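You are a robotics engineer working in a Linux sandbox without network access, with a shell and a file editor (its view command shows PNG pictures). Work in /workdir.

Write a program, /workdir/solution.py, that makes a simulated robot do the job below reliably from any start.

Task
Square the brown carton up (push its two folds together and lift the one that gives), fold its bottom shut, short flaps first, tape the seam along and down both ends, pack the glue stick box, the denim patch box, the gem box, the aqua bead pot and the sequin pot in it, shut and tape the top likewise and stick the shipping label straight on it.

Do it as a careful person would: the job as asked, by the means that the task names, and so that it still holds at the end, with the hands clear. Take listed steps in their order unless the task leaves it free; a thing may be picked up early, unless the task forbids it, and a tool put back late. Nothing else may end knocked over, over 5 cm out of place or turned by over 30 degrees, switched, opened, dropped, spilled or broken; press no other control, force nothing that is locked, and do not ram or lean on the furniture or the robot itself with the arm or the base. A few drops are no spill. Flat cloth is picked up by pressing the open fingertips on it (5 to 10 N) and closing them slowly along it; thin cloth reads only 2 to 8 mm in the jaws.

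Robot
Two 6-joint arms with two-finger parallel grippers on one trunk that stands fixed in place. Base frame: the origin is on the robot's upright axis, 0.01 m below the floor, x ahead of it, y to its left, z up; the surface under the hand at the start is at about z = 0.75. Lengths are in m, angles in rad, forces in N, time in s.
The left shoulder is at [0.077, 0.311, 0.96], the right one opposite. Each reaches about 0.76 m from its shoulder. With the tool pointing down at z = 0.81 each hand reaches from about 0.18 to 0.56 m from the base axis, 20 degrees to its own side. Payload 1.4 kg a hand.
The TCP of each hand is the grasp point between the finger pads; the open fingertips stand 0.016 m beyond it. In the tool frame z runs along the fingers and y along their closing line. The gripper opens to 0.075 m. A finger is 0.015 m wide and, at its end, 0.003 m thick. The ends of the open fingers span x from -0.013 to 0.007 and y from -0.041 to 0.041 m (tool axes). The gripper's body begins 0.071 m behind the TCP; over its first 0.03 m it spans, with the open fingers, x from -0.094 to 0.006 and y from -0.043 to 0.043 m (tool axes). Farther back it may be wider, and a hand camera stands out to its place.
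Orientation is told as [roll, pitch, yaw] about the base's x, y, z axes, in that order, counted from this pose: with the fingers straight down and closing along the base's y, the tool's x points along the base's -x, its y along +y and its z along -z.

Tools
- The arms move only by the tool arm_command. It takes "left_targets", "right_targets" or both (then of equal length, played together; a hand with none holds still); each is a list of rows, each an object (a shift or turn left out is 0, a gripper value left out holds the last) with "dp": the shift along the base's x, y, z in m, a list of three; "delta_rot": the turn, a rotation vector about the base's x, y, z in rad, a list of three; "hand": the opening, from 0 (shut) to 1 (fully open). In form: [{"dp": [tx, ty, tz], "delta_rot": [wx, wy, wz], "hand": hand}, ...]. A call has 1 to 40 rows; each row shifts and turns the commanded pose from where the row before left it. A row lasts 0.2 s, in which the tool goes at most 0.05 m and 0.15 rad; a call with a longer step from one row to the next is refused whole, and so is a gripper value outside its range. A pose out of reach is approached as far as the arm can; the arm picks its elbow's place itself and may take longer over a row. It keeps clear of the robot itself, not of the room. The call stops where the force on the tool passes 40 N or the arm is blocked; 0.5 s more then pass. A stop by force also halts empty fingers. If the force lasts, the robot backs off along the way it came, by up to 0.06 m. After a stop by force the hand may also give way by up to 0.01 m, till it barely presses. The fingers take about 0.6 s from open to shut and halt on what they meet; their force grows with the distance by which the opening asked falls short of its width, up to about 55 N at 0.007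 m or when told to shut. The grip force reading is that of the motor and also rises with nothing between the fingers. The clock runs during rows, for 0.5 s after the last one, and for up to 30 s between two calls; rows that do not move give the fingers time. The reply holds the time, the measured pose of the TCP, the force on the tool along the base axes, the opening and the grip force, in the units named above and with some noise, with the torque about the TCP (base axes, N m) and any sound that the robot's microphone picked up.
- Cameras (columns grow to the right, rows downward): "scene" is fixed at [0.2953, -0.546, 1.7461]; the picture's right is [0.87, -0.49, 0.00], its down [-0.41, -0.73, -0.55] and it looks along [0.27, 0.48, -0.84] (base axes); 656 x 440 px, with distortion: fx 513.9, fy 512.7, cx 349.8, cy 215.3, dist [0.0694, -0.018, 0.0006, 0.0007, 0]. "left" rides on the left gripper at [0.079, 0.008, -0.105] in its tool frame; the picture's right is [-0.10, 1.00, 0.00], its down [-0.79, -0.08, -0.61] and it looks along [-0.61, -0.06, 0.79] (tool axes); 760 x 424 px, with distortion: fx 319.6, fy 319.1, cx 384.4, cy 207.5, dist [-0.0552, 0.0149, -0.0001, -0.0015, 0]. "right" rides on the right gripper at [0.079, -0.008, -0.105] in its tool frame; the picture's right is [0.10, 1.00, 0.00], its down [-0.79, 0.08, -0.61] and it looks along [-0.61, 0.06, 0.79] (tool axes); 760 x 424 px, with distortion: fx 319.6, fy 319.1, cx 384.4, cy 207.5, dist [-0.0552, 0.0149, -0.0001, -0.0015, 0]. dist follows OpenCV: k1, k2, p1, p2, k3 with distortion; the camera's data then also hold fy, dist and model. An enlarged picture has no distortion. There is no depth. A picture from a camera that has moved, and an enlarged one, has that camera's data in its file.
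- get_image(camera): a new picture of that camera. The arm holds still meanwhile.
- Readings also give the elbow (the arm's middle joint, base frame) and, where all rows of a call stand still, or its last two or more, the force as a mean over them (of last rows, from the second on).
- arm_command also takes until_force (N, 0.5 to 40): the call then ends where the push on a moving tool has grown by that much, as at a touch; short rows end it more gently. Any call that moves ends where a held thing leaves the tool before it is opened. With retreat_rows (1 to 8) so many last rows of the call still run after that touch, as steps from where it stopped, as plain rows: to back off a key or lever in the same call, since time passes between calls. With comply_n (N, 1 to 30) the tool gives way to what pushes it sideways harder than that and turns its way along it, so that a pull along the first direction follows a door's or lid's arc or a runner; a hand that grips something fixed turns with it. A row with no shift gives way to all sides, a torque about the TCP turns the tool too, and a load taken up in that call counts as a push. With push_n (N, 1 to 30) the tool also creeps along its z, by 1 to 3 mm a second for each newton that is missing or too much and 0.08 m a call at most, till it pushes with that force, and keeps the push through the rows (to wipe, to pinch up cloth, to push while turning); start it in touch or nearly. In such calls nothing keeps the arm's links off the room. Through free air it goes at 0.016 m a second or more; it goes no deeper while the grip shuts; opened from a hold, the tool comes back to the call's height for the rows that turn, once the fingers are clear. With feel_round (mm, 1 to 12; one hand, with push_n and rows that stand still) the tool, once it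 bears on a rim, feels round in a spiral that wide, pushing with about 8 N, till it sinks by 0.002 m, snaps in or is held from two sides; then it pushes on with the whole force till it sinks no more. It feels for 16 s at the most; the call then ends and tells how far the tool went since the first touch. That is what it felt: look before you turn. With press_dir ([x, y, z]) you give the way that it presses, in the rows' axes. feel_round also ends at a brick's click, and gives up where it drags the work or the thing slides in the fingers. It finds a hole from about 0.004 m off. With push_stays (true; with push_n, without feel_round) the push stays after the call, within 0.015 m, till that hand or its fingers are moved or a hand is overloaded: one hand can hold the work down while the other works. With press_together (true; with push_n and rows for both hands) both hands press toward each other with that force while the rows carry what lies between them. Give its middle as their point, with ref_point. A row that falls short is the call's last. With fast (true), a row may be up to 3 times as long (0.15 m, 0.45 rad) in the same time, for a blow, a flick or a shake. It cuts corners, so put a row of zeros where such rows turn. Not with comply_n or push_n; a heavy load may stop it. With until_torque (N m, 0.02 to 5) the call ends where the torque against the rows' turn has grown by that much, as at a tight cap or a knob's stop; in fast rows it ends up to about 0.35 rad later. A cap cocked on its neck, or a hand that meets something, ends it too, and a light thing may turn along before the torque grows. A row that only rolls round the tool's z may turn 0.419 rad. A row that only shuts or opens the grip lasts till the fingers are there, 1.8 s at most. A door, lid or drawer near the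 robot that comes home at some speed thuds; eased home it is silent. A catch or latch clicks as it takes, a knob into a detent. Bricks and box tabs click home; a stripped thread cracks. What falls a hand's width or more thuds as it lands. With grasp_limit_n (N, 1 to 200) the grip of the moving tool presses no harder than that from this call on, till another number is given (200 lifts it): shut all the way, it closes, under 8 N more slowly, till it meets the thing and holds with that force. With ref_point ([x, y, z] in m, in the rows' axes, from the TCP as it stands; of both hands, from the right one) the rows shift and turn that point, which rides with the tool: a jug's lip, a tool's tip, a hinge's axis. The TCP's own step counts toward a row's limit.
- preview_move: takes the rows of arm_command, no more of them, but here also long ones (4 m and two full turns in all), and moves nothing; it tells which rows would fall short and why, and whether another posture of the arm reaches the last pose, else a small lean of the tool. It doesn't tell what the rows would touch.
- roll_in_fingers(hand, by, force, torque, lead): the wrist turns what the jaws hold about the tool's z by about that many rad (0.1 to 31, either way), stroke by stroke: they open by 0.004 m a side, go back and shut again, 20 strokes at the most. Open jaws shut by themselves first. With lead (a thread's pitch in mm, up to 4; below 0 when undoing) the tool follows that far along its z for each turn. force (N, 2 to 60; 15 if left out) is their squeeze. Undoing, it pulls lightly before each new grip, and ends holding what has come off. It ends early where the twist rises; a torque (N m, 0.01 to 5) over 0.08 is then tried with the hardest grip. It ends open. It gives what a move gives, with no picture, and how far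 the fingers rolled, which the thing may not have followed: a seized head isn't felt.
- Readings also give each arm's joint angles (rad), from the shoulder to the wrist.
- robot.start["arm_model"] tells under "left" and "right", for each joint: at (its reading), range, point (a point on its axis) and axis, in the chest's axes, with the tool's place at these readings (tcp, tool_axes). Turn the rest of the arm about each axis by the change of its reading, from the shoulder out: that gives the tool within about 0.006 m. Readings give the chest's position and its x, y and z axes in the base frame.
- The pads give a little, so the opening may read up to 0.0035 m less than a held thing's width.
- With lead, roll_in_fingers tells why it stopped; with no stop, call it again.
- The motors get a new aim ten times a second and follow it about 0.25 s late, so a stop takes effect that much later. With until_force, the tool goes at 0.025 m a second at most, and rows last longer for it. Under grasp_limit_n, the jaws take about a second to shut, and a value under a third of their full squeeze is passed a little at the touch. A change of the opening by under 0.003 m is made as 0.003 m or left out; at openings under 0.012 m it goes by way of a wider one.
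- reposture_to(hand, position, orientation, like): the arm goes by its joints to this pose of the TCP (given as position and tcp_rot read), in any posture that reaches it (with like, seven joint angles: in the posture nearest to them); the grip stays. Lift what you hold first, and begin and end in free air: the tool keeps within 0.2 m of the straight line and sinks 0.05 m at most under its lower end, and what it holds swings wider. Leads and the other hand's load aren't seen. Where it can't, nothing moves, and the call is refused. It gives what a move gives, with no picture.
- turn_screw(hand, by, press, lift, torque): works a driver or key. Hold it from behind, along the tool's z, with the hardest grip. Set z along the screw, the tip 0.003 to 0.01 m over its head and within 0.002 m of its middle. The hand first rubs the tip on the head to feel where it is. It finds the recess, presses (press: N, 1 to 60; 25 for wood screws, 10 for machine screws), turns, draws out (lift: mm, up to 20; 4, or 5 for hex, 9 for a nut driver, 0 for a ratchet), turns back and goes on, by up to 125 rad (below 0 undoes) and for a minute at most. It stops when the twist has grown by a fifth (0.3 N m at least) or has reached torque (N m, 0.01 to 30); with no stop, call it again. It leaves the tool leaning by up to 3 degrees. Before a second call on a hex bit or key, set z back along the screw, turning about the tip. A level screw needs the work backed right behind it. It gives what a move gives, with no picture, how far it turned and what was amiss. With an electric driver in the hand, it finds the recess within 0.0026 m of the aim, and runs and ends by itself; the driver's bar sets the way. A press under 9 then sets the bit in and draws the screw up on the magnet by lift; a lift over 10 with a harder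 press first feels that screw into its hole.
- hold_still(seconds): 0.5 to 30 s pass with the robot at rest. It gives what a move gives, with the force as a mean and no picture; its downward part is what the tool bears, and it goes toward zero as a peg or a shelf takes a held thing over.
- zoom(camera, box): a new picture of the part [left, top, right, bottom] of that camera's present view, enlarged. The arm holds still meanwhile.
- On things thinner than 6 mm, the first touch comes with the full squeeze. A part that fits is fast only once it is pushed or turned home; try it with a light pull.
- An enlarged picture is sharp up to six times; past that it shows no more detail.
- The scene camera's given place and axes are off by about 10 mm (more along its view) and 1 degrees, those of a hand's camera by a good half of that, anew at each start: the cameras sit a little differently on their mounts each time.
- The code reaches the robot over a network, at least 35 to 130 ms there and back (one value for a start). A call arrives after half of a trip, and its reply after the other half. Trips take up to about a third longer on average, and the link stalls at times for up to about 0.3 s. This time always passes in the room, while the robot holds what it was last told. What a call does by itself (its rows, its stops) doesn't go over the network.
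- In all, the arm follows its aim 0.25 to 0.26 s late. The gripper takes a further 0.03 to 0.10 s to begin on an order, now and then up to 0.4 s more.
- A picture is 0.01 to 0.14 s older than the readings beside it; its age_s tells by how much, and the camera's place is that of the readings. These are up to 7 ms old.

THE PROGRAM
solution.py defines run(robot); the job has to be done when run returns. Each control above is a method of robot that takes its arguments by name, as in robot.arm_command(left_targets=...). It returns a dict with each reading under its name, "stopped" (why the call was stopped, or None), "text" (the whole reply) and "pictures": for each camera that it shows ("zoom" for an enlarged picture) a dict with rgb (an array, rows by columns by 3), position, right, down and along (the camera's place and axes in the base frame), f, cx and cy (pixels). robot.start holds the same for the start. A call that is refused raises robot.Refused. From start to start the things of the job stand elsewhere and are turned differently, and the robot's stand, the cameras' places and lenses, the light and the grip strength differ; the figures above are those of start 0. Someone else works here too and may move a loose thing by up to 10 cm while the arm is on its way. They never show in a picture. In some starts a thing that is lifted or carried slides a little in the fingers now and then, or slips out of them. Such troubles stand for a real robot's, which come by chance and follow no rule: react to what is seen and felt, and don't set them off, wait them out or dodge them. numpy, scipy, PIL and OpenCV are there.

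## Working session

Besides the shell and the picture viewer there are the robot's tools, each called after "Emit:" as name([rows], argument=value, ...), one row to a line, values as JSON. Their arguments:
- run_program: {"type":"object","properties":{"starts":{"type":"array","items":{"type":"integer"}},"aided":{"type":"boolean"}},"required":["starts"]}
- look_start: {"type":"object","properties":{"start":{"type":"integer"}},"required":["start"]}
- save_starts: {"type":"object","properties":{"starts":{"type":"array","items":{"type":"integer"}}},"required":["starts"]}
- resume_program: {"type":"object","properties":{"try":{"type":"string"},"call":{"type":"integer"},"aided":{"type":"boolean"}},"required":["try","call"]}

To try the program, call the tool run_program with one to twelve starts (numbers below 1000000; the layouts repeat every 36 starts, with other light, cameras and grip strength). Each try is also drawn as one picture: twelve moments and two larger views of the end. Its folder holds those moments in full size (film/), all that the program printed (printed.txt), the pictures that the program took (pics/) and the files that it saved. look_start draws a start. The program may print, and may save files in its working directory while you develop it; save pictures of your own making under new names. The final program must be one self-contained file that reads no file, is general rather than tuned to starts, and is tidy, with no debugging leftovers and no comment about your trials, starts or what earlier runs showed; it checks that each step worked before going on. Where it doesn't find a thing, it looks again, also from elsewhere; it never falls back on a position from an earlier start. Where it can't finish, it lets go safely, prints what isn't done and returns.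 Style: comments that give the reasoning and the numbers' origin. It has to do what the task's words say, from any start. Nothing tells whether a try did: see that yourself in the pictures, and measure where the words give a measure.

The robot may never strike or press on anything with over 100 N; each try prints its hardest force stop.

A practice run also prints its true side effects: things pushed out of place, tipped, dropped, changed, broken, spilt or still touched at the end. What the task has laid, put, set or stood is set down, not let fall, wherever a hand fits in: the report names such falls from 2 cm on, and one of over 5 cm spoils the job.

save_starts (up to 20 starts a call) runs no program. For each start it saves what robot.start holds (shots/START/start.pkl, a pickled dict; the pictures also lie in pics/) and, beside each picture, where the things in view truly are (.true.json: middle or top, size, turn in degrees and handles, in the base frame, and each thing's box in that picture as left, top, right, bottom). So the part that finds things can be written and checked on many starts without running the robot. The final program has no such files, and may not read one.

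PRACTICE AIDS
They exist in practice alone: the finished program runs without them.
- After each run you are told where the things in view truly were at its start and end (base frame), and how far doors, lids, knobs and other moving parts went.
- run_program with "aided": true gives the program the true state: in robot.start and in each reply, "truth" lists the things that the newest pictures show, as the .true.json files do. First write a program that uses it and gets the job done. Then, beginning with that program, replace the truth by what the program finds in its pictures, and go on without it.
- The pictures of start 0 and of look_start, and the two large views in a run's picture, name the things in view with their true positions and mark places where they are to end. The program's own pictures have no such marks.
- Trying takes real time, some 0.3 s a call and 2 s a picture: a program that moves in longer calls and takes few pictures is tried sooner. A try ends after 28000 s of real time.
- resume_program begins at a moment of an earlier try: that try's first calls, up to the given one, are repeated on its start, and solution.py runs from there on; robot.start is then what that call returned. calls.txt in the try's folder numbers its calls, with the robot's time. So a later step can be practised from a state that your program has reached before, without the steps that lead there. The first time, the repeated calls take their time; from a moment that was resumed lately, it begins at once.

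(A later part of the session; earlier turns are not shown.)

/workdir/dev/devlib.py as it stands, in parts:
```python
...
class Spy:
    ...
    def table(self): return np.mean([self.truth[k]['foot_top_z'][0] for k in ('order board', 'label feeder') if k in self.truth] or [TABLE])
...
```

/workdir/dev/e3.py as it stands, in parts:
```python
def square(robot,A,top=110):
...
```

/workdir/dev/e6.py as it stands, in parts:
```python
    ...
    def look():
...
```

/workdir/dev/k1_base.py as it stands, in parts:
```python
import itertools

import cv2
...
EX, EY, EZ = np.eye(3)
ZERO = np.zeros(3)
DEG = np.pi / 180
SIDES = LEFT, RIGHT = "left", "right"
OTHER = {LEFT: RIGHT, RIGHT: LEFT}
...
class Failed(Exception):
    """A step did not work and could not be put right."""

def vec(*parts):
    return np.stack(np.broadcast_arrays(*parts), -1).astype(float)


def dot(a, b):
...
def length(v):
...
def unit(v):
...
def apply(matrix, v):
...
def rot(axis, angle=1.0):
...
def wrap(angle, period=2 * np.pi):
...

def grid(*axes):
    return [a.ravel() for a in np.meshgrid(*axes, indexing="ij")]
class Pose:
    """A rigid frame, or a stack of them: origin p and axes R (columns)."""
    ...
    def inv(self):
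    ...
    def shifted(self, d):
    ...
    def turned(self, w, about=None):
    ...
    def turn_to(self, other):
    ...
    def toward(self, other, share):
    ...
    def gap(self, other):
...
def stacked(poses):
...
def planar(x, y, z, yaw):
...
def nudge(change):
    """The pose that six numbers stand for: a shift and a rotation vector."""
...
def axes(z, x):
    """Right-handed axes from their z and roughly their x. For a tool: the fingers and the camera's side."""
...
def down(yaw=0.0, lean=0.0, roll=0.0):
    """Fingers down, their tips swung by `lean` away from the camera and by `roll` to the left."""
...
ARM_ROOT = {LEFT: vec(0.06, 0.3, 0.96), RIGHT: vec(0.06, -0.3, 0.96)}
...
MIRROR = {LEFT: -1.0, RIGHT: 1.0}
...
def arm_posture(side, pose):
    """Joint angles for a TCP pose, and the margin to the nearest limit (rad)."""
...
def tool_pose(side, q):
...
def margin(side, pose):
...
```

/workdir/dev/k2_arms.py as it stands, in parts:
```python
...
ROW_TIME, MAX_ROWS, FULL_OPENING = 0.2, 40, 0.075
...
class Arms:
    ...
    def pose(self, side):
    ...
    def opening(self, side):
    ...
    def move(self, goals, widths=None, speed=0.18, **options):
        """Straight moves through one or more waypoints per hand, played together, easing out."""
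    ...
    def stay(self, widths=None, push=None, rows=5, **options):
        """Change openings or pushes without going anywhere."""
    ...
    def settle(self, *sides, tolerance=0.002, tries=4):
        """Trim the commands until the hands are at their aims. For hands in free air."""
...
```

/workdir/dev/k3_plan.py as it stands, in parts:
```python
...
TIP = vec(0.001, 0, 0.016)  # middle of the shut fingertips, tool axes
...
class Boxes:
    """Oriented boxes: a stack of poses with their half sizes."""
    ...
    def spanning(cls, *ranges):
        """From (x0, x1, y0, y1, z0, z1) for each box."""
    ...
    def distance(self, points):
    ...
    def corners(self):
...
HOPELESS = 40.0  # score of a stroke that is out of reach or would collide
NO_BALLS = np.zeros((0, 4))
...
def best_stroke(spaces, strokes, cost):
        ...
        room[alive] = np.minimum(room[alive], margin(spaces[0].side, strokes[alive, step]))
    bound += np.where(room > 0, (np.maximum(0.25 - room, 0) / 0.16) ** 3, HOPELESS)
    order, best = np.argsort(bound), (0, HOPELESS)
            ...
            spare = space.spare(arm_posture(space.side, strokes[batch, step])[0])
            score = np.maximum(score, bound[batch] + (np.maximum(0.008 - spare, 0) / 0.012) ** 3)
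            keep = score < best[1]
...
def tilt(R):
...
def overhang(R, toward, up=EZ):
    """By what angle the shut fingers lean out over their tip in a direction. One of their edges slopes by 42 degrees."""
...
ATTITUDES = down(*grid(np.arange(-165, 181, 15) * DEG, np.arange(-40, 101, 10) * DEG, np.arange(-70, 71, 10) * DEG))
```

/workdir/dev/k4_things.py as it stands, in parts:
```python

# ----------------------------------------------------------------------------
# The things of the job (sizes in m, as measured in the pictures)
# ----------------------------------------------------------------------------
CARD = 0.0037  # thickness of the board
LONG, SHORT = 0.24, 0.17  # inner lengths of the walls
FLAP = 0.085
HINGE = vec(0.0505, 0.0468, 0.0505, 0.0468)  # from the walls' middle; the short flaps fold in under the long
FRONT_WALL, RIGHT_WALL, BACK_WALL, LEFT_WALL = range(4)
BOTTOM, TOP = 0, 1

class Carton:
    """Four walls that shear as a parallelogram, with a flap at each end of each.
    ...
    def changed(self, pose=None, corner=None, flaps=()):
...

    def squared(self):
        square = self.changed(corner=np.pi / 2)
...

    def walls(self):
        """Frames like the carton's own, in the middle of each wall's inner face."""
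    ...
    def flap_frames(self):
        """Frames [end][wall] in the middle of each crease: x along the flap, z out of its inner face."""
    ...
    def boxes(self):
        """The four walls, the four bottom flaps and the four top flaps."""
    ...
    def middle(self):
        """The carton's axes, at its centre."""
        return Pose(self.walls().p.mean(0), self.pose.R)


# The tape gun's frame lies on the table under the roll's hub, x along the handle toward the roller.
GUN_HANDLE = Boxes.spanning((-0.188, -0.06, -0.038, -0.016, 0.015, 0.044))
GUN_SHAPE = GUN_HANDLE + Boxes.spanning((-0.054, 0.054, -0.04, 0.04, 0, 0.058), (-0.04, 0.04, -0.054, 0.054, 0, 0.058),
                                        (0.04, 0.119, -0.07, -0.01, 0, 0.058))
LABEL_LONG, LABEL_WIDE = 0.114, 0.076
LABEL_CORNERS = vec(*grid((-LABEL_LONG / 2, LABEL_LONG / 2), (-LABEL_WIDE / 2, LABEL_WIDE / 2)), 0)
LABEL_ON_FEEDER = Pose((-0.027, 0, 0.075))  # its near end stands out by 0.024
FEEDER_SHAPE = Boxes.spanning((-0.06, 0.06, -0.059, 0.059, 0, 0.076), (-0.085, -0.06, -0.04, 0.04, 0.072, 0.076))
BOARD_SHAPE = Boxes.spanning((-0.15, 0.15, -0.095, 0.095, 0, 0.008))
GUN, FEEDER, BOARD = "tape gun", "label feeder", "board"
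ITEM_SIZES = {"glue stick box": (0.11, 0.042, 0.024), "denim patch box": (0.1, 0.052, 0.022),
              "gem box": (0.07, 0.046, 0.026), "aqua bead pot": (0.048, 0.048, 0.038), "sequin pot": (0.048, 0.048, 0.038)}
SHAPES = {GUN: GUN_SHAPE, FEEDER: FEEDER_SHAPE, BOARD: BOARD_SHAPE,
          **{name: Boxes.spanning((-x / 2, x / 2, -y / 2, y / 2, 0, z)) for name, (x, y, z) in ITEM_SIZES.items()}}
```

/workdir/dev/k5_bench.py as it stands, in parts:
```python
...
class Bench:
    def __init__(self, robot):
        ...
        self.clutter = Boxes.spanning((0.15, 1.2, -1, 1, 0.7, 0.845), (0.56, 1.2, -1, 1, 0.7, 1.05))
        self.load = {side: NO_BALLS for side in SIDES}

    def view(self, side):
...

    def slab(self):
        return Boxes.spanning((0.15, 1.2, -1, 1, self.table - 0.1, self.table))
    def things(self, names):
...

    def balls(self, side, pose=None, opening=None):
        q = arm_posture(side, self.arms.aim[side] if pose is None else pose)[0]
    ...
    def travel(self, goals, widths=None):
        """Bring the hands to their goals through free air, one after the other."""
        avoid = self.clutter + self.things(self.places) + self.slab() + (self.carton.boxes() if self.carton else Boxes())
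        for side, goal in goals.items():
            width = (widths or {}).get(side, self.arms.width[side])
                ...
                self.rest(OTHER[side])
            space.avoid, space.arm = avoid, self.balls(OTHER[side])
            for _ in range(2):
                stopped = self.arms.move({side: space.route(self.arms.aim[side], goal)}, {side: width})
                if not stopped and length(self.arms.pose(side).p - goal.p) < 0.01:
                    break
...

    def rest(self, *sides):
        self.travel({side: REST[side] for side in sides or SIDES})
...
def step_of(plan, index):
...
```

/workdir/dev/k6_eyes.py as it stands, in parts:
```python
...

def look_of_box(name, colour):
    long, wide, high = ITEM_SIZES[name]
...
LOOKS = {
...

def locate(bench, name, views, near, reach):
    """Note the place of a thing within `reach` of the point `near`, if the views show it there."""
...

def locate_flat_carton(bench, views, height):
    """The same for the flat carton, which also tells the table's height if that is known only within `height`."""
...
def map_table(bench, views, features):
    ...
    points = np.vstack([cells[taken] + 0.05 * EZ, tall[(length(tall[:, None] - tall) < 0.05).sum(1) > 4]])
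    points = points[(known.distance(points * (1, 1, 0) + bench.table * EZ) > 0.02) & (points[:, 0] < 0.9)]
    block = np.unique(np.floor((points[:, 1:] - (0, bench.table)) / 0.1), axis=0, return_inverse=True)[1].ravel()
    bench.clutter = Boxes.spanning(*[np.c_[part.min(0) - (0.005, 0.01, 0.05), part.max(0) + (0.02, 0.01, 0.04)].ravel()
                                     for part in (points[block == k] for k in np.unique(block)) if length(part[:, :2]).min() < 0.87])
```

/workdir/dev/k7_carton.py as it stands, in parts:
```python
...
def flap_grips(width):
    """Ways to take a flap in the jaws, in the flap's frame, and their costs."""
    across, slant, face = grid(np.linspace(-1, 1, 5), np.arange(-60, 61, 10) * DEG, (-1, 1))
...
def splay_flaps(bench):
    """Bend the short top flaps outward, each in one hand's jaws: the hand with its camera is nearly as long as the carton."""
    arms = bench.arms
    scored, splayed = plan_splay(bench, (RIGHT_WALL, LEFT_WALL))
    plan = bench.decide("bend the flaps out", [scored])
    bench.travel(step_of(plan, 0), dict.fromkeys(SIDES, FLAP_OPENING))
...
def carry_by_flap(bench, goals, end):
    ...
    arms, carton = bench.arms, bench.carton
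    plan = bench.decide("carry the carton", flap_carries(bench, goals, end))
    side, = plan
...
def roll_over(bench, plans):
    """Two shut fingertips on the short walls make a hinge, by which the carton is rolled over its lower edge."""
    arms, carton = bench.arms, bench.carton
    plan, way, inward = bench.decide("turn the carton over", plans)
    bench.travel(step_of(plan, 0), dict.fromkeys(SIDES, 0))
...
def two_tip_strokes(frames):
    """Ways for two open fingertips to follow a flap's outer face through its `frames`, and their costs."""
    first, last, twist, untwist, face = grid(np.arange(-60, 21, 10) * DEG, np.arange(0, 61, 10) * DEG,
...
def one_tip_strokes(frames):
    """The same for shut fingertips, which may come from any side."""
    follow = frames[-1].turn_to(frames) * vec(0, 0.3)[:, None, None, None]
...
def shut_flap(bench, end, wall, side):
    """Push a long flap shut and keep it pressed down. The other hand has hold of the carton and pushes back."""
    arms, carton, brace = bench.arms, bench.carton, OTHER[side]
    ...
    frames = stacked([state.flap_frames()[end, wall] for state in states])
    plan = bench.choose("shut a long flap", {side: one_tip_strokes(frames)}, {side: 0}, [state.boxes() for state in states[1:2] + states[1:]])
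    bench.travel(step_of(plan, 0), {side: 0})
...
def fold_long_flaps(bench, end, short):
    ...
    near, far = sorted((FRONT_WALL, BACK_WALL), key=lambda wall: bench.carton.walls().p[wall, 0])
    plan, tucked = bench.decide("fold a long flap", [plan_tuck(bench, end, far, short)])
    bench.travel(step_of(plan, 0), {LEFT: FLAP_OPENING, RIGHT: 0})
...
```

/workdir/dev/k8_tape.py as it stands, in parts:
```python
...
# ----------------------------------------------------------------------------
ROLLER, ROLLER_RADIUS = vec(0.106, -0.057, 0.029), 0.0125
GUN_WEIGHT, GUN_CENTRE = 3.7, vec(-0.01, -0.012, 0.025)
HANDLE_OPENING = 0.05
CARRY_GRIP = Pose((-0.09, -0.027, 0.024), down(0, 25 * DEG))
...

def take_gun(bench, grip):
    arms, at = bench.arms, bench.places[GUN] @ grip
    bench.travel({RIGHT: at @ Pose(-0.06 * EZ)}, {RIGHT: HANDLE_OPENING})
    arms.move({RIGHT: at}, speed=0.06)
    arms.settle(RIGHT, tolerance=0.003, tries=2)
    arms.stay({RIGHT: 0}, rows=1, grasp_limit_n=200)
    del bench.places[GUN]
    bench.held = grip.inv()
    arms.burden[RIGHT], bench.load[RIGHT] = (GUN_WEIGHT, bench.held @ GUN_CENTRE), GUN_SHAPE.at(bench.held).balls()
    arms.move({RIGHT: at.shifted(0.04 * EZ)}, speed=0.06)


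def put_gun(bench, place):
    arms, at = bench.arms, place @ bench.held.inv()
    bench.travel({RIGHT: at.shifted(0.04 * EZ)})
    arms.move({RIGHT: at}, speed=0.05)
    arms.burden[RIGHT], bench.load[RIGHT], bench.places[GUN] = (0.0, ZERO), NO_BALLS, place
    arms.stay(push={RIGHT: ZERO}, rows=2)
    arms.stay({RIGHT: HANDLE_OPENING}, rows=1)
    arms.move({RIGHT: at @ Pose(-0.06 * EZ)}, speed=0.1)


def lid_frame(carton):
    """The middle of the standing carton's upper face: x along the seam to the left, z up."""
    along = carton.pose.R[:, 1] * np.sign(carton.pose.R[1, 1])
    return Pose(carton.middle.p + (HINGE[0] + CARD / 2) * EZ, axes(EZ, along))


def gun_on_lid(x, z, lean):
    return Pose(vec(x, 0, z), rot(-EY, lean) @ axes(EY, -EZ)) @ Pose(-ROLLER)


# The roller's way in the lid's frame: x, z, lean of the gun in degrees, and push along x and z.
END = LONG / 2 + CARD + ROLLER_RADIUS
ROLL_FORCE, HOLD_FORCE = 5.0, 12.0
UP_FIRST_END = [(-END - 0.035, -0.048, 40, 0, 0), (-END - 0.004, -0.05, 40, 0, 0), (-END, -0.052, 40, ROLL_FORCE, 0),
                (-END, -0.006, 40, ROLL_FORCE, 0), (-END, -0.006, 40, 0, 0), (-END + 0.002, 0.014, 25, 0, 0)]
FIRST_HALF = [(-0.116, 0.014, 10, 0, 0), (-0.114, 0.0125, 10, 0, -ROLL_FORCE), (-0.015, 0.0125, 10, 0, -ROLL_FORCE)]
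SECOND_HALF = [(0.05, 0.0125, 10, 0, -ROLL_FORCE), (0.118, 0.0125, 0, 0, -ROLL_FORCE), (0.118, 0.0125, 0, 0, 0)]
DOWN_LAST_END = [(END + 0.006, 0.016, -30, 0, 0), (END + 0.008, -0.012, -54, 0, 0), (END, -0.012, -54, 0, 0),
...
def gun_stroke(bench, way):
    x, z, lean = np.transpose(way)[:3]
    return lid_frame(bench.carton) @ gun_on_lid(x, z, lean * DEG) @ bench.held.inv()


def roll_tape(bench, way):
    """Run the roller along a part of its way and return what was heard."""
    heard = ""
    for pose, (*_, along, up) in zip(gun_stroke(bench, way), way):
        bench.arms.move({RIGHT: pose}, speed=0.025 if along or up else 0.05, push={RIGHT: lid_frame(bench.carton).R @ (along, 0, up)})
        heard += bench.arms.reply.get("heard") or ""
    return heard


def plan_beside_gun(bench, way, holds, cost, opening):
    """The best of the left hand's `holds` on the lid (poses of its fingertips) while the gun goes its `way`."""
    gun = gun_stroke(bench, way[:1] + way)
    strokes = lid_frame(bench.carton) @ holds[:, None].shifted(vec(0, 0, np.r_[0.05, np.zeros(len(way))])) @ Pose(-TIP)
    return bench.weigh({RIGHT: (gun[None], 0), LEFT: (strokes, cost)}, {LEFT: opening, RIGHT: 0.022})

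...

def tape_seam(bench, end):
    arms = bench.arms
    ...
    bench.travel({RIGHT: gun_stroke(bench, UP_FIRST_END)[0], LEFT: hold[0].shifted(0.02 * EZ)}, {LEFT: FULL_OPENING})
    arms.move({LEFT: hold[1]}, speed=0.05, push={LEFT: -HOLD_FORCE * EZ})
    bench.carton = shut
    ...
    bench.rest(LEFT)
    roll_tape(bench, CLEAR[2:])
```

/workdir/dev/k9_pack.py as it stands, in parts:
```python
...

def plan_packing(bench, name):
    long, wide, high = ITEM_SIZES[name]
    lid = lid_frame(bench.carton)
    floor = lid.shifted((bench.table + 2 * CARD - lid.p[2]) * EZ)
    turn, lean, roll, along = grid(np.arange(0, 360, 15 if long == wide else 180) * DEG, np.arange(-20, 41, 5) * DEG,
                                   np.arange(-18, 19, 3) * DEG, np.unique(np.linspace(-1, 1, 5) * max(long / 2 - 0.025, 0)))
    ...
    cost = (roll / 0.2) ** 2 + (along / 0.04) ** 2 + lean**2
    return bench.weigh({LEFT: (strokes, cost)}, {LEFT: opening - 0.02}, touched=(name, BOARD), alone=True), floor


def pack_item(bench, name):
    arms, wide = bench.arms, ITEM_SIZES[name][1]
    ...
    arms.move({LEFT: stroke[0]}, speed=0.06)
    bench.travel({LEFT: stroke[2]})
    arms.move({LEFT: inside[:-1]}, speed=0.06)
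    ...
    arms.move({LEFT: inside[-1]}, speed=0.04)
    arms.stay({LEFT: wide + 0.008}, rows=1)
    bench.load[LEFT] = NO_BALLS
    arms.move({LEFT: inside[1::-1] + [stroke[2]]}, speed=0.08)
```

```bash
cd /workdir && mkdir -p dev/old && cp dev/k*.py dev/old/ && mv dev/c[1-4].py dev/e[2-9].py dev/e1_hook.py dev/fiterr*.py dev/g.py dev/sfm.py dev/t1.py dev/tab.py dev/lab.py dev/tp.py dev/old/ && cd dev && mv k1_base.py k10_base.py && mv k2_arms.py k20_arms.py && mv k3_plan.py k30_plan.py && mv k4_things.py k40_things.py && mv k5_bench.py k50_bench.py && mv k6_eyes.py k60_eyes.py && mv k7_carton.py k70_carton.py && mv k8_tape.py k80_tape.py && mv k9_pack.py k85_pack.py && python3 - <<'E'
def edit(f,*pairs):
    s=open(f).read()
    for a,b in pairs:
        assert s.count(a)==1,(f,a,s.count(a)); s=s.replace(a,b)
    open(f,'w').write(s)
open('ed.py','w').write('''def edit(f,*pairs):
    import glob
    f,=glob.glob('/workdir/dev/'+f+'*.py') if not f.endswith('.py') else ['/workdir/dev/'+f]
    s=open(f).read()
    for a,b in pairs:
        if isinstance(a,tuple):
            i=s.index(a[0]); j=s.index(a[1],i+1) if a[1] else len(s); s=s[:i]+b+s[j:]
        else:
            assert s.count(a)==1,(f,a,s.count(a)); s=s.replace(a,b)
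    open(f,'w').write(s)
''')
exec(open('ed.py').read())
edit('k10',('import itertools\n','import copy\nimport itertools\n'),
('''def vec(*parts):''','''def require(condition, trouble):
    if not condition:
        raise Failed(trouble)


def vec(*parts):'''),
('''def grid(*axes):''','''def excess(value, limit, scale):
    """A cost that is 0 up to the limit and reaches 1 a `scale` beyond it (below it, if that is negative)."""
    return np.maximum((value - limit) / scale, 0) ** 3


def grid(*axes):'''))
edit('k30',("(np.maximum(0.25 - room, 0) / 0.16) ** 3","excess(room, 0.25, -0.16)"),("(np.maximum(0.008 - spare, 0) / 0.012) ** 3","excess(spare, 0.008, -0.012)"))
edit('k40',(('    def squared(self):','    def walls(self):'),'''    def sheared(self, corner):
        """With another corner angle: about its middle if it stands, else on the wall that it lies on."""
        other, lowest = self.changed(corner=corner), self.walls().p[:, 2].argmin()
        if self.up is None:
            return other.changed(self.walls()[lowest] @ other.walls()[lowest].inv() @ self.pose)
        return other.changed(self.pose.shifted(self.middle.p - other.middle.p))

    def put(self, middle, height):
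        """With its middle over and turned like `middle`, and its lowest point at that height."""
        other = self.changed(middle @ self.middle.inv() @ self.pose)
        return other.changed(other.pose.shifted((height - other.boxes().corners()[..., 2].min()) * EZ))

    def left_to_right(self, walls):
        return dict(zip(SIDES, sorted(walls, key=lambda wall: -self.walls().p[wall, 1])))

'''),
('''        return Pose(self.walls().p.mean(0), self.pose.R)
''','''        return Pose(self.walls().p.mean(0), self.pose.R)

    @property
    def up(self):
        """The end that points up; None if the carton lies on a wall."""
        return None if abs(self.pose.R[2, 0]) < 0.7 else int(self.pose.R[2, 0] > 0)

    @property
    def lid(self):
        """The middle of the standing carton's upper face: x along the seam to the left, z up."""
        along = self.pose.R[:, 1] * np.sign(self.pose.R[1, 1] - 0.7 * self.pose.R[0, 1])
        return Pose(self.middle.p + (HINGE[0] + CARD / 2) * EZ, axes(EZ, along))
'''),
('BOTTOM, TOP = 0, 1','LONG_WALLS, SHORT_WALLS = (FRONT_WALL, BACK_WALL), (RIGHT_WALL, LEFT_WALL)\nBOTTOM, TOP = 0, 1'),
('GUN, FEEDER, BOARD = "tape gun", "label feeder", "board"','CARTON, GUN, FEEDER, BOARD = "carton", "tape gun", "label feeder", "board"'))
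edit('k50',
('''        self.load = {side: NO_BALLS for side in SIDES}
''','''        self.edge = Pose()  # on the table's front edge, x pointing across the table
        self.load = {side: NO_BALLS for side in SIDES}
        self.held = {}  # for each loaded hand: the thing's name, its pose in the hand and the place that it came from

    def supposing(self, **changes):
        other = copy.copy(self)
        vars(other).update(changes)
        return other
'''),
('''    def slab(self):''','''    def look(self, at, eyes, distance):
        """Views of a point, each hand's from about the direction that `eyes` gives for it."""
        azimuth, elevation, far, roll = grid(np.arange(0, 360, 20) * DEG, np.arange(15, 90, 10) * DEG, (0.8, 1, 1.2), np.arange(-180, 180, 20) * DEG)
        out = vec(np.cos(azimuth) * np.cos(elevation), np.sin(azimuth) * np.cos(elevation), np.sin(elevation))
        # The point is to show above the fingers, which fill much of the picture's lower half.
        cameras = Pose(at + out * distance * far[:, None], axes(-out, np.cross(EZ, out)) @ rot(EZ, roll) @ rot(EX, -0.2))
        options = {}
        for side, eye in eyes.items():
            tools = cameras @ (self.mounts[side] @ self.mount_errors[side]).inv()
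            detour = length(arm_posture(side, tools)[0] - arm_posture(side, self.arms.aim[side])[0])
            options[side] = tools[:, None], (10 * (1 - out @ unit(eye)) + 10 * (far - 1) ** 2 + 0.15 * detour
                                             + excess(self.obstacles().distance(tools.p), 0.09, -0.02))
        openings = {side: self.arms.width[side] if len(self.load[side]) else FULL_OPENING for side in eyes}
        self.travel(step_of(self.choose("look at the work", options, openings), 0), openings)
        return self.views(*eyes)

    def slab(self):'''),
('''    def balls(self, side''','''    def obstacles(self):
        return self.clutter + self.things(self.places) + self.slab() + (self.carton.boxes() if self.carton else Boxes())

    def balls(self, side'''),
('''        avoid = self.clutter + self.things(self.places) + self.slab() + (self.carton.boxes() if self.carton else Boxes())
''',''),
("space.avoid, space.arm = avoid,","space.avoid, space.arm = self.obstacles(),"),
('''                if not stopped and length(''','''                self.check_hold(side)
                if not stopped and length('''),
('''    def rest(self, *sides):''','''    def check_hold(self, side):
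        """Jaws that have lost what they held run shut."""
        if side in self.held and self.arms.opening(side) < 0.015:
            raise Failed(f"the {self.forget_hold(side)} is no longer in the {side} hand")

    def note_hold(self, side, name, pose, origin):
        self.held[side], self.load[side] = (name, pose, origin), SHAPES[name].at(pose).balls()
        if name == GUN:
            self.arms.burden[side], self.arms.point[side] = (GUN_WEIGHT, pose @ GUN_CENTRE), pose @ ROLLER

    def forget_hold(self, side):
        self.load[side], self.arms.burden[side], self.arms.point[side] = NO_BALLS, (0.0, ZERO), TIP
        return self.held.pop(side)[0]

    def take(self, side, name, at, width, force):
        """From just above it, grip a thing where it is `width` wide, and lift it."""
        self.arms.move({side: self.arms.aim[side].toward(at, 0.4)}, speed=0.06)
        self.arms.settle(side)
        require(not self.arms.move({side: at}, speed=0.05), f"the hand met something on its way to the {name}")
        self.arms.stay({side: 0}, rows=1, grasp_limit_n=force)
        require(abs(self.arms.opening(side) - width) < 0.005, f"the jaws missed the {name}")
        origin = self.places.pop(name)
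        self.note_hold(side, name, at.inv() @ origin, origin)
        self.arms.move({side: at.shifted(0.045 * EZ)}, speed=0.06)
        self.check_hold(side)

    def set_down(self, side, place):
        at = place @ self.held[side][1].inv()
        self.travel({side: at.shifted(0.04 * EZ)})
        self.arms.move({side: at}, speed=0.05)
        self.places[self.forget_hold(side)] = place
        self.arms.stay(push={side: ZERO}, rows=2)
        self.arms.stay({side: self.arms.opening(side) + 0.025}, rows=1)
        self.arms.move({side: at @ Pose(-0.06 * EZ)}, speed=0.1)

    def rest(self, *sides):'''))
s=open('k60_eyes.py').read(); i=s.index('def look_of_box')
open('k60_eyes.py','w').write(s[:i].rstrip()+'\n')
open('k65_find.py','w').write('''

# ----------------------------------------------------------------------------
# Finding the things of the job
# ----------------------------------------------------------------------------
'''+s[i:])
edit('k65',
('''    points = points[(known.distance(points * (1, 1, 0) + bench.table * EZ) > 0.02) & (points[:, 0] < 0.9)]
''','''    # What is white all along the table's end is a wall.
    white = cells[0, (agreement(views, colours, cells, WHITE | DARK)[25:55] > 0.6).mean(0) > 0.5, 1]
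    walls = Boxes.spanning(*[(0, 1.2, *sorted((beyond[np.abs(beyond).argmin()], 2 * beyond[0])), 0, 2)
                             for beyond in (white[white > 0.55], white[white < -0.55]) if len(beyond) > 3])
    points = points[((known + walls).distance(points * (1, 1, 0) + bench.table * EZ) > 0.02) & (points[:, 0] < 0.9)]
'''),
('''    bench.clutter = Boxes.spanning(*[np.c_[part.min(0) - (0.005, 0.01, 0.05), part.max(0) + (0.02, 0.01, 0.04)].ravel()
                                     for part in (points[block == k] for k in np.unique(block)) if length(part[:, :2]).min() < 0.87])
''','''    parts = [points[block == k] for k in np.unique(block)]
    bench.clutter = walls + Boxes.spanning(*[np.c_[part.min(0) - (0.005, 0.01, 0.05), part.max(0) + (0.02, 0.01, 0.04)]
                                             for part in parts if length(part[:, :2]).min() < 0.87])


def survey(bench):
    views, features = calibrate(bench)
    bench.gains = {side: white_balance(views[SIDES.index(side)::2], bench.table) for side in SIDES}
    for view in views:
        name_colours(view, bench.gains[view.side])
    for turn in (15 * DEG, -15 * DEG, None):
        bench.places, missing = {}, CARTON
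        if locate_flat_carton(bench, views, 0.02):
            missing = " and the ".join(name for name in LOOKS if not locate(bench, name, views, (0.5, 0), 0.7))
        if not missing:
            return map_table(bench, views, features)
        require(turn, f"the {missing} can't be seen")
        for q in SURVEY[1:7]:
            bench.travel({side: tool_pose(side, q + (turn, 0, 0, 0, 0, turn)) for side in SIDES})
            views += bench.views()


# Directions from which the hands look at something: first these, and if that isn't enough, the next.
VIEWPOINTS = [{side: vec(x, -MIRROR[side] * y, 1) for side in SIDES} for x, y in ((-0.5, 0.7), (-0.6, 0.15), (0, 1.2))]


def find(bench, name, near):
    """Look for a thing, first near a point and then all over the table."""
    views = []
    for eyes, reach in zip(VIEWPOINTS, (0.2, 0.4, 0.7)):
        sides = [side for side in SIDES if MIRROR[side] * near[1] < reach / 2]
        views += bench.look(vec(*near[:2], bench.table), {side: eyes[side] for side in sides}, 0.36)
        if locate(bench, name, views, near, reach):
            return
    raise Failed(f"the {name} can't be seen")


def beside_carton(bench):
    """What may be mistaken for cardboard or hide it: the other things, the hands' loads and the wooden floor."""
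    floor = Boxes.spanning((-0.5, 0, -1, 1, -0.01, 0)).at(bench.edge)
    loads = [SHAPES[name].at(bench.arms.pose(side) @ pose) for side, (name, pose, _) in bench.held.items()]
    return sum(loads, bench.things(bench.places) + floor)


def fit_carton(bench, views, guess):
    """The carton as the views show it, starting from a guess, and how well that fits."""
    def state(x):
        carton = guess.sheared(guess.corner + x[3])
        return Carton(carton.pose.turned(x[2] * EZ, guess.middle.p).shifted(vec(*x[:2], 0)), carton.corner, guess.flaps + x[4:].reshape(2, 4))

    # Flaps that are turned in keep the carton square. Those that were never bent or are taped stay as they are.
    shear = 0.3 if guess.flaps.max() < 30 * DEG else 0.03
    bends = np.where(np.abs(wrap(guess.flaps, np.pi / 2)) > 0, 0.2, 1e-4)
    x, quality = fit_outline(views, lambda x: state(x).boxes().corners(), np.r_[0.03, 0.03, 0.25, shear, bends.ravel()],
                             CARDBOARD, all_but(CARDBOARD), beside_carton(bench), (30, 20, 12, 7, 4, 4))
    return state(np.where(np.r_[[True] * 4, bends.ravel() > 0.1], x, 0)), quality


def find_carton(bench, *other_guesses):
    """Look at the carton. If it isn't as expected, it may be as one of the other guesses, and shifted and turned."""
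    views, guesses = [], (bench.carton, *other_guesses)
    for eyes in VIEWPOINTS:
        views += bench.look(bench.carton.middle.p, {side: eyes[side] for side in SIDES if side not in bench.held}, 0.42)
        fits = [fit_carton(bench, views, bench.carton)]
        for guess in guesses if fits[0][1] < 0.75 else ():
            foot = Pose(vec(*guess.middle.p[:2], bench.table))
            pattern = [(0.97 * (guess.boxes().balls(0.025)[:, :3] - foot.p), CARDBOARD)]
            place = search(views, pattern, foot, 0.35, np.arange(-90, 90, 10) * DEG)
            fits.append(fit_carton(bench, views, guess.changed(place @ foot.inv() @ guess.pose)))
        carton, quality = max(fits, key=lambda fit: fit[1])
        if quality > 0.6:
            bench.carton = carton
            return views
    raise Failed("the carton can't be made out")


def has_moved(bench, name, sides):
    """Look from where the hands are whether a thing is still in its place, and find it again if not."""
    views = bench.views(*sides)
    if name == CARTON:
        before, (seen, quality) = bench.carton.middle, fit_carton(bench, views, bench.carton)
        if quality > 0.3 and (before.gap(seen.middle) < (0.012, 0.1)).all():
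            return False
        find_carton(bench)
        return True
    before = bench.places[name]
    if not locate(bench, name, views, before):
        find(bench, name, before.p)
        return True
    return (before.gap(bench.places[name]) > (0.004, 0.06)).any()


def approach(bench, name, make_plan, opening):
    """Plan a stroke and bring the hands to its start; anew if the thing has been moved by the time they are there."""
    for look_again in (True, True, False):
        plan = make_plan()
        bench.travel(step_of(plan, 0), opening if isinstance(opening, dict) else dict.fromkeys(plan, opening))
        if not (look_again and has_moved(bench, name, plan)):
            return plan
'''),
(('def locate(bench','def locate_flat'),'''def locate(bench, name, views, near, reach=None):
    """Note the place of a thing if the views show it: about at the pose `near`, or within `reach` of that point."""
    parts, inside, outside, pattern = LOOKS[name]
    others = bench.carton.boxes() + bench.things(set(bench.places) - {name, BOARD})
    for _ in range(3 if reach else 1):
        place = search(views, pattern, planar(*near[:2], bench.table + 0.004, 0), reach, np.arange(-180, 180, 10) * DEG, others) if reach else near
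        foot = vec(*place.p[:2], bench.table)
        on_board = name in ITEM_SIZES and bench.things([BOARD]).distance(foot) < 0.001
        place, quality = fit_place(views, parts, Pose(foot + on_board * BOARD_HEIGHT * EZ, place.R), inside, outside, others)
        if quality > GOOD_FIT:
            bench.places[name] = place
            return True
        others += SHAPES[name].at(place)  # something that only looks like it
    return False


'''))
edit('k40',("BOARD_SHAPE = Boxes.spanning((-0.15, 0.15, -0.095, 0.095, 0, 0.008))","BOARD_HEIGHT = 0.008\nBOARD_SHAPE = Boxes.spanning((-0.15, 0.15, -0.095, 0.095, 0, BOARD_HEIGHT))"),
("LABEL_LONG, LABEL_WIDE =","ROLLER, ROLLER_RADIUS = vec(0.106, -0.057, 0.029), 0.0125\nGUN_WEIGHT, GUN_CENTRE = 3.7, vec(-0.01, -0.012, 0.025)\nLABEL_LONG, LABEL_WIDE ="))
E
cat old/e7.py old/e8.py old/e9.py | cut -c1-200
```

```text
def experiment(robot, A):
    b=DevBench(robot,A); b.places[GUN]=true_gun(robot)
    take_gun(b,CARRY_GRIP); put_gun(b,planar(0.39,-0.45,robot.table,-110*DEG)@Pose((0.085,0.027,0)))
    if not ISDRY: robot.get_image(camera=RIGHT); b.places[GUN]=true_gun(robot)
    take_gun(b,TAPING_GRIP)
    lid=lid_frame(b.carton); E=LONG/2+CARD+ROLLER_RADIUS
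    for lean in (0,15,30,45,60): log('>',lean,margin(RIGHT,lid@gun_on_lid(vec(-E-0.03,-E,-E,-0.1,0,0.12),vec(-0.045,-0.045,0,0.013,0.013,0.013),lean*DEG)@TAPING_GRIP))
    for lean in (-15,-30,-45,-60): log('>',lean,margin(RIGHT,lid@gun_on_lid(vec(-0.1,0,0.12,E),vec(0.013,0.013,0.013,-0.045),lean*DEG)@TAPING_GRIP))
    b.travel({RIGHT:lid@gun_on_lid(-E-0.04,-0.045,40*DEG)@TAPING_GRIP})
    shut=b.carton.changed(flaps={(0,0):np.pi/2,(0,2):np.pi/2})
    lean,tw,face=grid(np.arange(0,60,5)*DEG,np.arange(-40,41,10)*DEG,(0,np.pi))
    st=lid@Pose(vec(0.06,0,[0.06,0]),(rot(EZ,tw)@rot(EY,lean)@rot(EZ,face)@TOOL_DOWN)[:,None])@Pose(-TIP)
    p=b.choose('hold',{LEFT:(st,(lean-0.5)**2+tw**2)},{LEFT:0.075},[b.carton.boxes(),shut.boxes()])
    b.travel(step_of(p,0),{LEFT:0.075}); A.move(step_of(p,1),speed=0.05,push={LEFT:-12*EZ})
    b.see_carton()
    robot.get_image(camera=RIGHT); robot.get_image(camera=LEFT)
def experiment(robot, A):
    b=DevBench(robot,A); b.see_carton()
    fold_long_flaps(b,TOP,1); b.rest(LEFT); b.see_carton()
    assert b.carton.flaps[1].min()>0.7
    take_gun(b,TAPING_GRIP)
    b.held=(Pose((-0.005,0.008,-0.005))@TAPING_GRIP).inv(); A.point[RIGHT]=b.held@ROLLER
    if ISDRY: b.carton.flaps[1,0::2]=55*DEG
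    tape_seam(b,TOP); b.see_carton()
    put_gun(b,planar(0.39,-0.45,robot.table,-110*DEG)@Pose((0.085,0.027,0)))
    lid=lid_frame(b.carton)
    look_from(b,LEFT,lid@(0.1,0,-0.02),lid.R@(1,0,0.8)); robot.get_image(camera=LEFT)
    look_from(b,RIGHT,lid@(-0.1,0,-0.02),lid.R@(-1,0,0.8)); robot.get_image(camera=RIGHT)
def experiment(robot, A):
    b=DevBench(robot,A); rng=np.random.default_rng(1); out=[]
    for phase in (0,1):
        if phase: b.travel({LEFT:Pose((0.45,0.0,0.98),down(-40*DEG,35*DEG))})
        else: b.rest()
        q0=arm_posture(RIGHT,A.sent[RIGHT])[0]
        Q=rng.uniform(np.maximum(JOINT_LOW+0.1,(-0.9,-0.6,0.6,-9,0.25,-9)),np.minimum(JOINT_HIGH-0.1,(1.5,9,9,9,2.9,9)),(60000,6))
        ob=b.balls(LEFT,A.sent[LEFT])
        def clear(Q):
            c,r=arm_balls(RIGHT,Q,0.075)
            return (ROBOT_BODY.distance(c)-r).min(-1),(length(c[...,None,:]-ob[:,:3])-r[:,None]-ob[:,3]).min((-1,-2)),c
        P=tool_pose(RIGHT,Q); Q=Q[(P.p[:,0]>0.18)&(P.p[:,2]>0.74)&(P.p[:,2]<1.15)&(P.R[:,2,2]<0.2)][:8000]
        d=clear(Q)
        Q=Q[(d[phase]<0.0)&(d[phase]>-0.02)&(d[1-phase]>0.06)][:110]
        for q in Q:
            qs=q0+(q-q0)*(1-(1-np.linspace(0,1,31)[1:,None])**1.6); Ps=tool_pose(RIGHT,qs); last=A.sent[RIGHT]; rows=[]
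            for p in Ps: rows.append({'dp':(p.p-last.p).tolist(),'delta_rot':last.turn_to(p).tolist()}); last=p
            try: r=robot._r.preview_move(right_targets=rows)
            except robot.Refused as e: r={'text':str(e)}
            out.append((phase,qs,arm_posture(LEFT,read_pose(A.reply,LEFT))[0],r['text']))
    pickle.dump(out,open('prev.pkl','wb'))
```

```bash
cd /workdir/dev && python3 - <<'E'
exec(open('ed.py').read())
edit('k65',('''Those that were never bent or are taped stay as they are.''','''Those that it stands on and those that are taped stay as they are.'''),
('''    bends = np.where(np.abs(wrap(guess.flaps, np.pi / 2)) > 0, 0.2, 1e-4)
''','''    free = (guess.flaps != np.pi / 2) & np.array([[guess.up != TOP], [guess.up != BOTTOM]])
'''),("shear, bends.ravel()]","shear, [0.15] * 8]"),("guess.flaps + x[4:].reshape(2, 4)","guess.flaps + free * x[4:].reshape(2, 4)"),
("state(np.where(np.r_[[True] * 4, bends.ravel() > 0.1], x, 0)), quality","state(x), quality"))
E
cat > k70_carton.py <<'E'


# ----------------------------------------------------------------------------
# Squaring the carton up, carrying it and turning it over
# ----------------------------------------------------------------------------
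# The right fingertip's way round the right wall's lower crease: corner angle (degrees), radius and distance outside
# the wall; the squeeze between the two folds (N); and the share of the left hand's leaning away and following that is done.
UNFOLDING = np.array([(2, 0.17, 0.01, 3, 0), (2, 0.17, 0.01, 19, 0), (6, 0.17, 0.01, 17, 0), (15, 0.169, 0.012, 12, 0),
                      (30, 0.165, 0.012, 7, 0), (50, 0.163, 0.011, 4, 0.2), (70, 0.159, 0.009, 2, 0.5), (90, 0.155, 0.006, 1, 0.8),
                      (110, 0.155, 0.006, 1, 1), (124, 0.155, 0.006, 1, 1), (135, 0.155, 0.006, 1, 1)])
SET_TIME = 50  # s; a crease keeps 0.6 of the angle that it was bent to, and two thirds if it is held there so long
PINCH_FORCE = 7.0
FLAP_OPENING, FLAP_GRIP = 0.035, 25.0


def plan_unfolding(bench, follow):
    """The left tip follows by that much, to get room for leaning away from the left wall as it comes over."""
    carton = bench.carton
    rows = UNFOLDING[UNFOLDING[:, 0] * DEG > carton.corner - 8 * DEG]
    angle, radius, outside, squeeze, done = np.vstack([rows[:1], rows[:1], rows]).T
    angle, done = angle * DEG, done - done[0]
    apart, above = np.zeros((2, len(angle)))
    apart[:2], above[0] = 0.014, 0.05
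    fold = carton.pose @ Pose(vec(0, LONG / 2 - follow * done, -CARD))
    right = vec(0, -LONG - apart, CARD + above) + apply(rot(-EX, angle), vec(0, -radius, -outside))
    along, across = fold.R[0].T[:2]
    # The right fingers lean over their fold and the left ones away from theirs, so that it is the right fold that rises.
    cost = tilt(ATTITUDES) ** 2 + 3 * dot(ATTITUDES[..., 1], along) ** 2
    to_go = 62 * DEG - np.arctan2(-ATTITUDES[..., 2] @ across, -ATTITUDES[:, 2, 2])
    left = Pose(fold @ vec(0, 0.004 + apart, above + 0.004 * done), rot(-along, to_go[:, None] * done / done[-1]) @ ATTITUDES[:, None])
    options = {LEFT: (left @ Pose(-TIP), cost + excess(overhang(ATTITUDES, -across), -0.17, 0.05)),
               RIGHT: (Pose(fold @ right, ATTITUDES[:, None]) @ Pose(-TIP), cost + ((overhang(ATTITUDES, across) - 0.15) / 0.05) ** 2)}
    # Beyond 115 degrees the left wall may lean on the left hand: that takes about 1 N.
    states = [carton.changed(carton.pose @ Pose(-follow * share * EY), min(a, 115 * DEG)) for a, share in zip(angle, done)]
    score, plan = bench.weigh(options, dict.fromkeys(SIDES, 0), [state.boxes() for state in states], touched=(BOARD,))
    return score + (follow / 0.1) ** 2, (plan, squeeze, states[-1].sheared(np.pi / 2))


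def square_up(bench):
    """Push the two folds together, lift the right one, and take it well past square, since the creases spring back."""
    arms = bench.arms
    if bench.carton.corner > 78 * DEG:
        return
    plan, squeeze, squared = approach(bench, CARTON, "square the carton up", lambda: [plan_unfolding(bench, d) for d in (0, 0.04, 0.08, 0.12)], 0)
    flat, across = bench.carton, bench.carton.pose.R[:, 1]
    arms.settle(*SIDES, tolerance=0.003, tries=2)
    arms.move(step_of(plan, 1), speed=0.06)
    for k, force in list(enumerate(squeeze))[2:]:
        push = {LEFT: -force * across - (2 + force / 5) * (force > 1) * EZ, RIGHT: force * across}
        if force > squeeze[k - 1]:
            arms.stay(push=push, rows=6)
        else:
            arms.move(step_of(plan, k), speed=0.06, push=push)
    bench.carton = squared
    bench.wait(SET_TIME)
    arms.move({RIGHT: [*plan[RIGHT][-2:-4:-1], plan[RIGHT][-4].shifted(-0.07 * across)]}, speed=0.08, push=dict.fromkeys(SIDES, ZERO))
    arms.move({LEFT: plan[LEFT][-1].shifted(0.025 * across + 0.04 * EZ)}, speed=0.08)
    find_carton(bench, squared.sheared(50 * DEG), flat)
    require(bench.carton.corner > 78 * DEG, "the carton does not stay square")


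def upright(x, y, yaw, end):
    """The pose of the carton's middle when it stands with `end` up. At yaw 0 a long wall faces the robot."""
    return Pose(vec(x, y, 0), rot(EZ, yaw) @ rot(EY, np.pi / 2 if end == BOTTOM else -np.pi / 2))


def crowding(bench, points, gap):
    """The cost of the carton, given by points all over it, having less than `gap` to the other things."""
    return excess((bench.clutter + bench.things(bench.places)).distance(points).min(-1), gap, -gap / 2)


def footing(bench, middle):
    """The cost of the carton's middle being near the table's front edge."""
    return excess((bench.edge.inv() @ middle)[..., 0], 0.11, -0.03)


def flap_grips(width):
    """Ways to take a flap in the jaws, in the flap's frame, and their costs."""
    across, slant, face = grid(np.linspace(-1, 1, 5), np.arange(-60, 61, 10) * DEG, (-1, 1))
    grips = Pose(vec(FLAP - 0.022, across * (width / 2 - 0.038), 0), rot(EZ, slant) @ axes(-EX, face[:, None] * EY))
    return grips, 0.5 * slant**2 + 0.2 * across**2


def plan_carries(bench, goal, cost, end):
    """Scored plans for taking the carton to `goal` by an open flap at `end`, just clear of the table."""
    carton = bench.carton
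    states = ([carton] * 2 + [carton.put(carton.middle.toward(goal, share), bench.table + 0.016) for share in np.linspace(0, 1, 5)]
              + [carton.put(goal, bench.table)] * 2)
    way, boxes = stacked([state.pose for state in states]), [state.boxes() for state in states]
    points = (way @ carton.pose.inv())[:, None] @ boxes[0].balls()[:, :3]
    cost = cost + crowding(bench, points[3:], 0.014).max() + crowding(bench, points[-1], 0.025) + footing(bench, goal.p)
    grips, costs = flap_grips(vec(LONG, SHORT, LONG, SHORT)[:, None])
    is_open = np.broadcast_to(carton.flaps[end, :, None] < 25 * DEG, grips.shape)
    grips = (carton.pose.inv() @ carton.flap_frames()[end, :, None] @ grips[None].shifted(vec((0.05, 0), 0, 0)[:, None, None]))[:, is_open]
    strokes = way @ grips[np.r_[0, [1] * (len(way) - 2), 0], np.arange(grips.shape[1])[:, None]]
    return [(score, (plan, states[-1])) for score, plan in bench.weigh_hands(strokes, cost + np.resize(costs, len(strokes)), FLAP_OPENING, boxes)]


def grip_flaps(bench, plan):
    """Slip the jaws over the flaps' edges and shut them. The card reads 3 mm."""
    bench.arms.settle(*plan, tolerance=0.004, tries=2)
    bench.arms.move(step_of(plan, 1), speed=0.06)
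    bench.arms.stay(dict.fromkeys(plan, 0), rows=1, grasp_limit_n=FLAP_GRIP)
    require(all(0.0015 < bench.arms.opening(side) < 0.007 for side in plan), "the jaws missed the flap")


def carry_by_flap(bench, goals, end):
    """Set the carton's middle at the best of the `goals` (poses with their costs)."""
    arms = bench.arms
    plan, carried = approach(bench, CARTON, "carry the carton", lambda: sum((plan_carries(bench, *goal, end) for goal in goals), []), FLAP_OPENING)
    (side, stroke), = plan.items()
    grip_flaps(bench, plan)
    before, bench.carton = bench.carton, carried
    arms.move({side: stroke[2:-1]}, speed=0.1)
    arms.stay({side: FLAP_OPENING}, rows=1)
    arms.move({side: arms.aim[side] @ stroke[-2].inv() @ stroke[-1]}, speed=0.1)
    find_carton(bench, before)


def choose_site(bench, end, rate, wish):
    """The best place for the carton to stand, and its score. `rate` scores the work there, and sites near `wish` are tried first."""
    x, y, yaw = grid(np.arange(0.38, 0.53, 0.02), np.arange(-0.14, 0.15, 0.02), np.arange(-28, 113, 7) * DEG)
    sites, carton = upright(x, y, yaw, end), bench.carton.sheared(np.pi / 2)
    points = planar(x, y, 0, yaw)[:, None] @ carton.put(upright(0, 0, 0, end), bench.table).boxes().balls()[:, :3]
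    costs = wish(x, y, yaw / DEG) + crowding(bench, points, 0.035) + footing(bench, sites.p)
    best = (HOPELESS, None, None)
    for _ in range(25):
        k = costs.argmin()
        if costs[k] + 2 > best[0]:
            break
        score = rate(bench.supposing(carton=carton.put(sites[k], bench.table)))
        best = min(best, (costs[k] + score, sites[k], score), key=lambda scored: scored[0])
        costs += min(score, 4) * np.exp(-(length(vec(x - x[k], y - y[k], 0.15 * (yaw - yaw[k]))) / 0.03) ** 2)
    require(best[1] is not None, "there is no room for the carton")
    return best[1:]


def bring_carton(bench, end, rate, wish):
    """Stand the carton with `end` up where the work ahead can be done, in several carries if the wrist can't do it in one."""
    site, score = choose_site(bench, end, rate, wish)
    goals = [(site.turned(turn * EZ).shifted(shift), 2 * abs(wrap(turn, np.pi)) + 3 * (abs(wrap(turn, np.pi)) + length(shift) > 0.01))
             for turn in np.arange(0, 360, 30) * DEG for shift in (ZERO, 0.05 * EX, -0.05 * EY)]
    for _ in range(5):
        if bench.carton.up == end and rate(bench) + footing(bench, bench.carton.middle.p) < score + footing(bench, site.p) + 1.5:
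            return
        carry_by_flap(bench, goals, end)
    raise Failed("the carton can't be brought to where the hands reach it")


def plan_roll(bench, wall, shift, turn):
    """Scored plan for rolling the upturned carton onto a long `wall`, to end shifted and turned about the vertical."""
    carton, start = bench.carton, bench.carton.middle
    way_round = 1 if wall == BACK_WALL else -1
    shape, axis = carton.boxes().at(start.inv()), start.R[:, 1] * way_round
    edge, hinge = vec(HINGE[0] + FLAP, 0, way_round * (SHORT / 2 + CARD)), vec(-0.022, 0, -way_round * 0.06)
    end = carton.put(start.turned(axis * np.pi / 2).turned(turn * EZ).shifted(shift), bench.table).middle
    # Held there, it hangs tipped by some 30 degrees. Once it is well past the dead point of 43, its edge slides back.
    early = end.shifted(-0.055 * end.R[:, 0])
    landing = early.turned(np.outer(vec(-60, -40, -19) * DEG, rot(EZ, turn) @ axis), early @ edge)
    hanging = start.turned(30 * DEG * axis, start @ hinge)
    hanging = hanging.shifted((bench.table + 0.025 - (hanging @ edge)[2]) * EZ)
    way = stacked([start, start, hanging, landing[0].shifted(0.025 * EZ), *landing, end, end])
    cost = (crowding(bench, way[2:, None] @ shape.balls()[:, :3], 0.025).max() + footing(bench, early @ edge + 0.05 * EX)
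            + footing(bench, end.p) + turn**2)
    gaps = np.r_[0.035, np.zeros(len(way) - 2), 0.035]
    turned = rot(EZ, turn * (np.arange(len(way)) > 2) * vec(0, 0.5, 1)[:, None, None]) @ ATTITUDES[:, None]
    turned = turned.reshape(-1, len(way), 3, 3)
    options, inward = {}, {}
    for side, short in carton.left_to_right(SHORT_WALLS).items():
        out = 1 if short == LEFT_WALL else -1
        inward[side] = -out * way.R[..., 1]
        tips = Pose(way @ (hinge + out * vec(0, LONG / 2 + CARD + gaps, 0)), turned)
        options[side] = tips @ Pose(-TIP), cost / 2 + 3 * (1 - dot(turned[..., 2], inward[side]).min(-1))
    score, plan = bench.weigh(options, dict.fromkeys(SIDES, 0), [shape.at(pose) for pose in way])
    lying = carton.put(end, bench.table)
    if score < HOPELESS:  # from there it has to be stood up by a flap
        goals = [upright(*start.p[:2], yaw, TOP) for yaw in np.arange(0, 360, 45) * DEG]
        score += min(more for goal in goals for more, _ in plan_carries(bench.supposing(carton=lying), goal, 0, TOP))
    return score, (plan, inward, lying)


def roll_over(bench):
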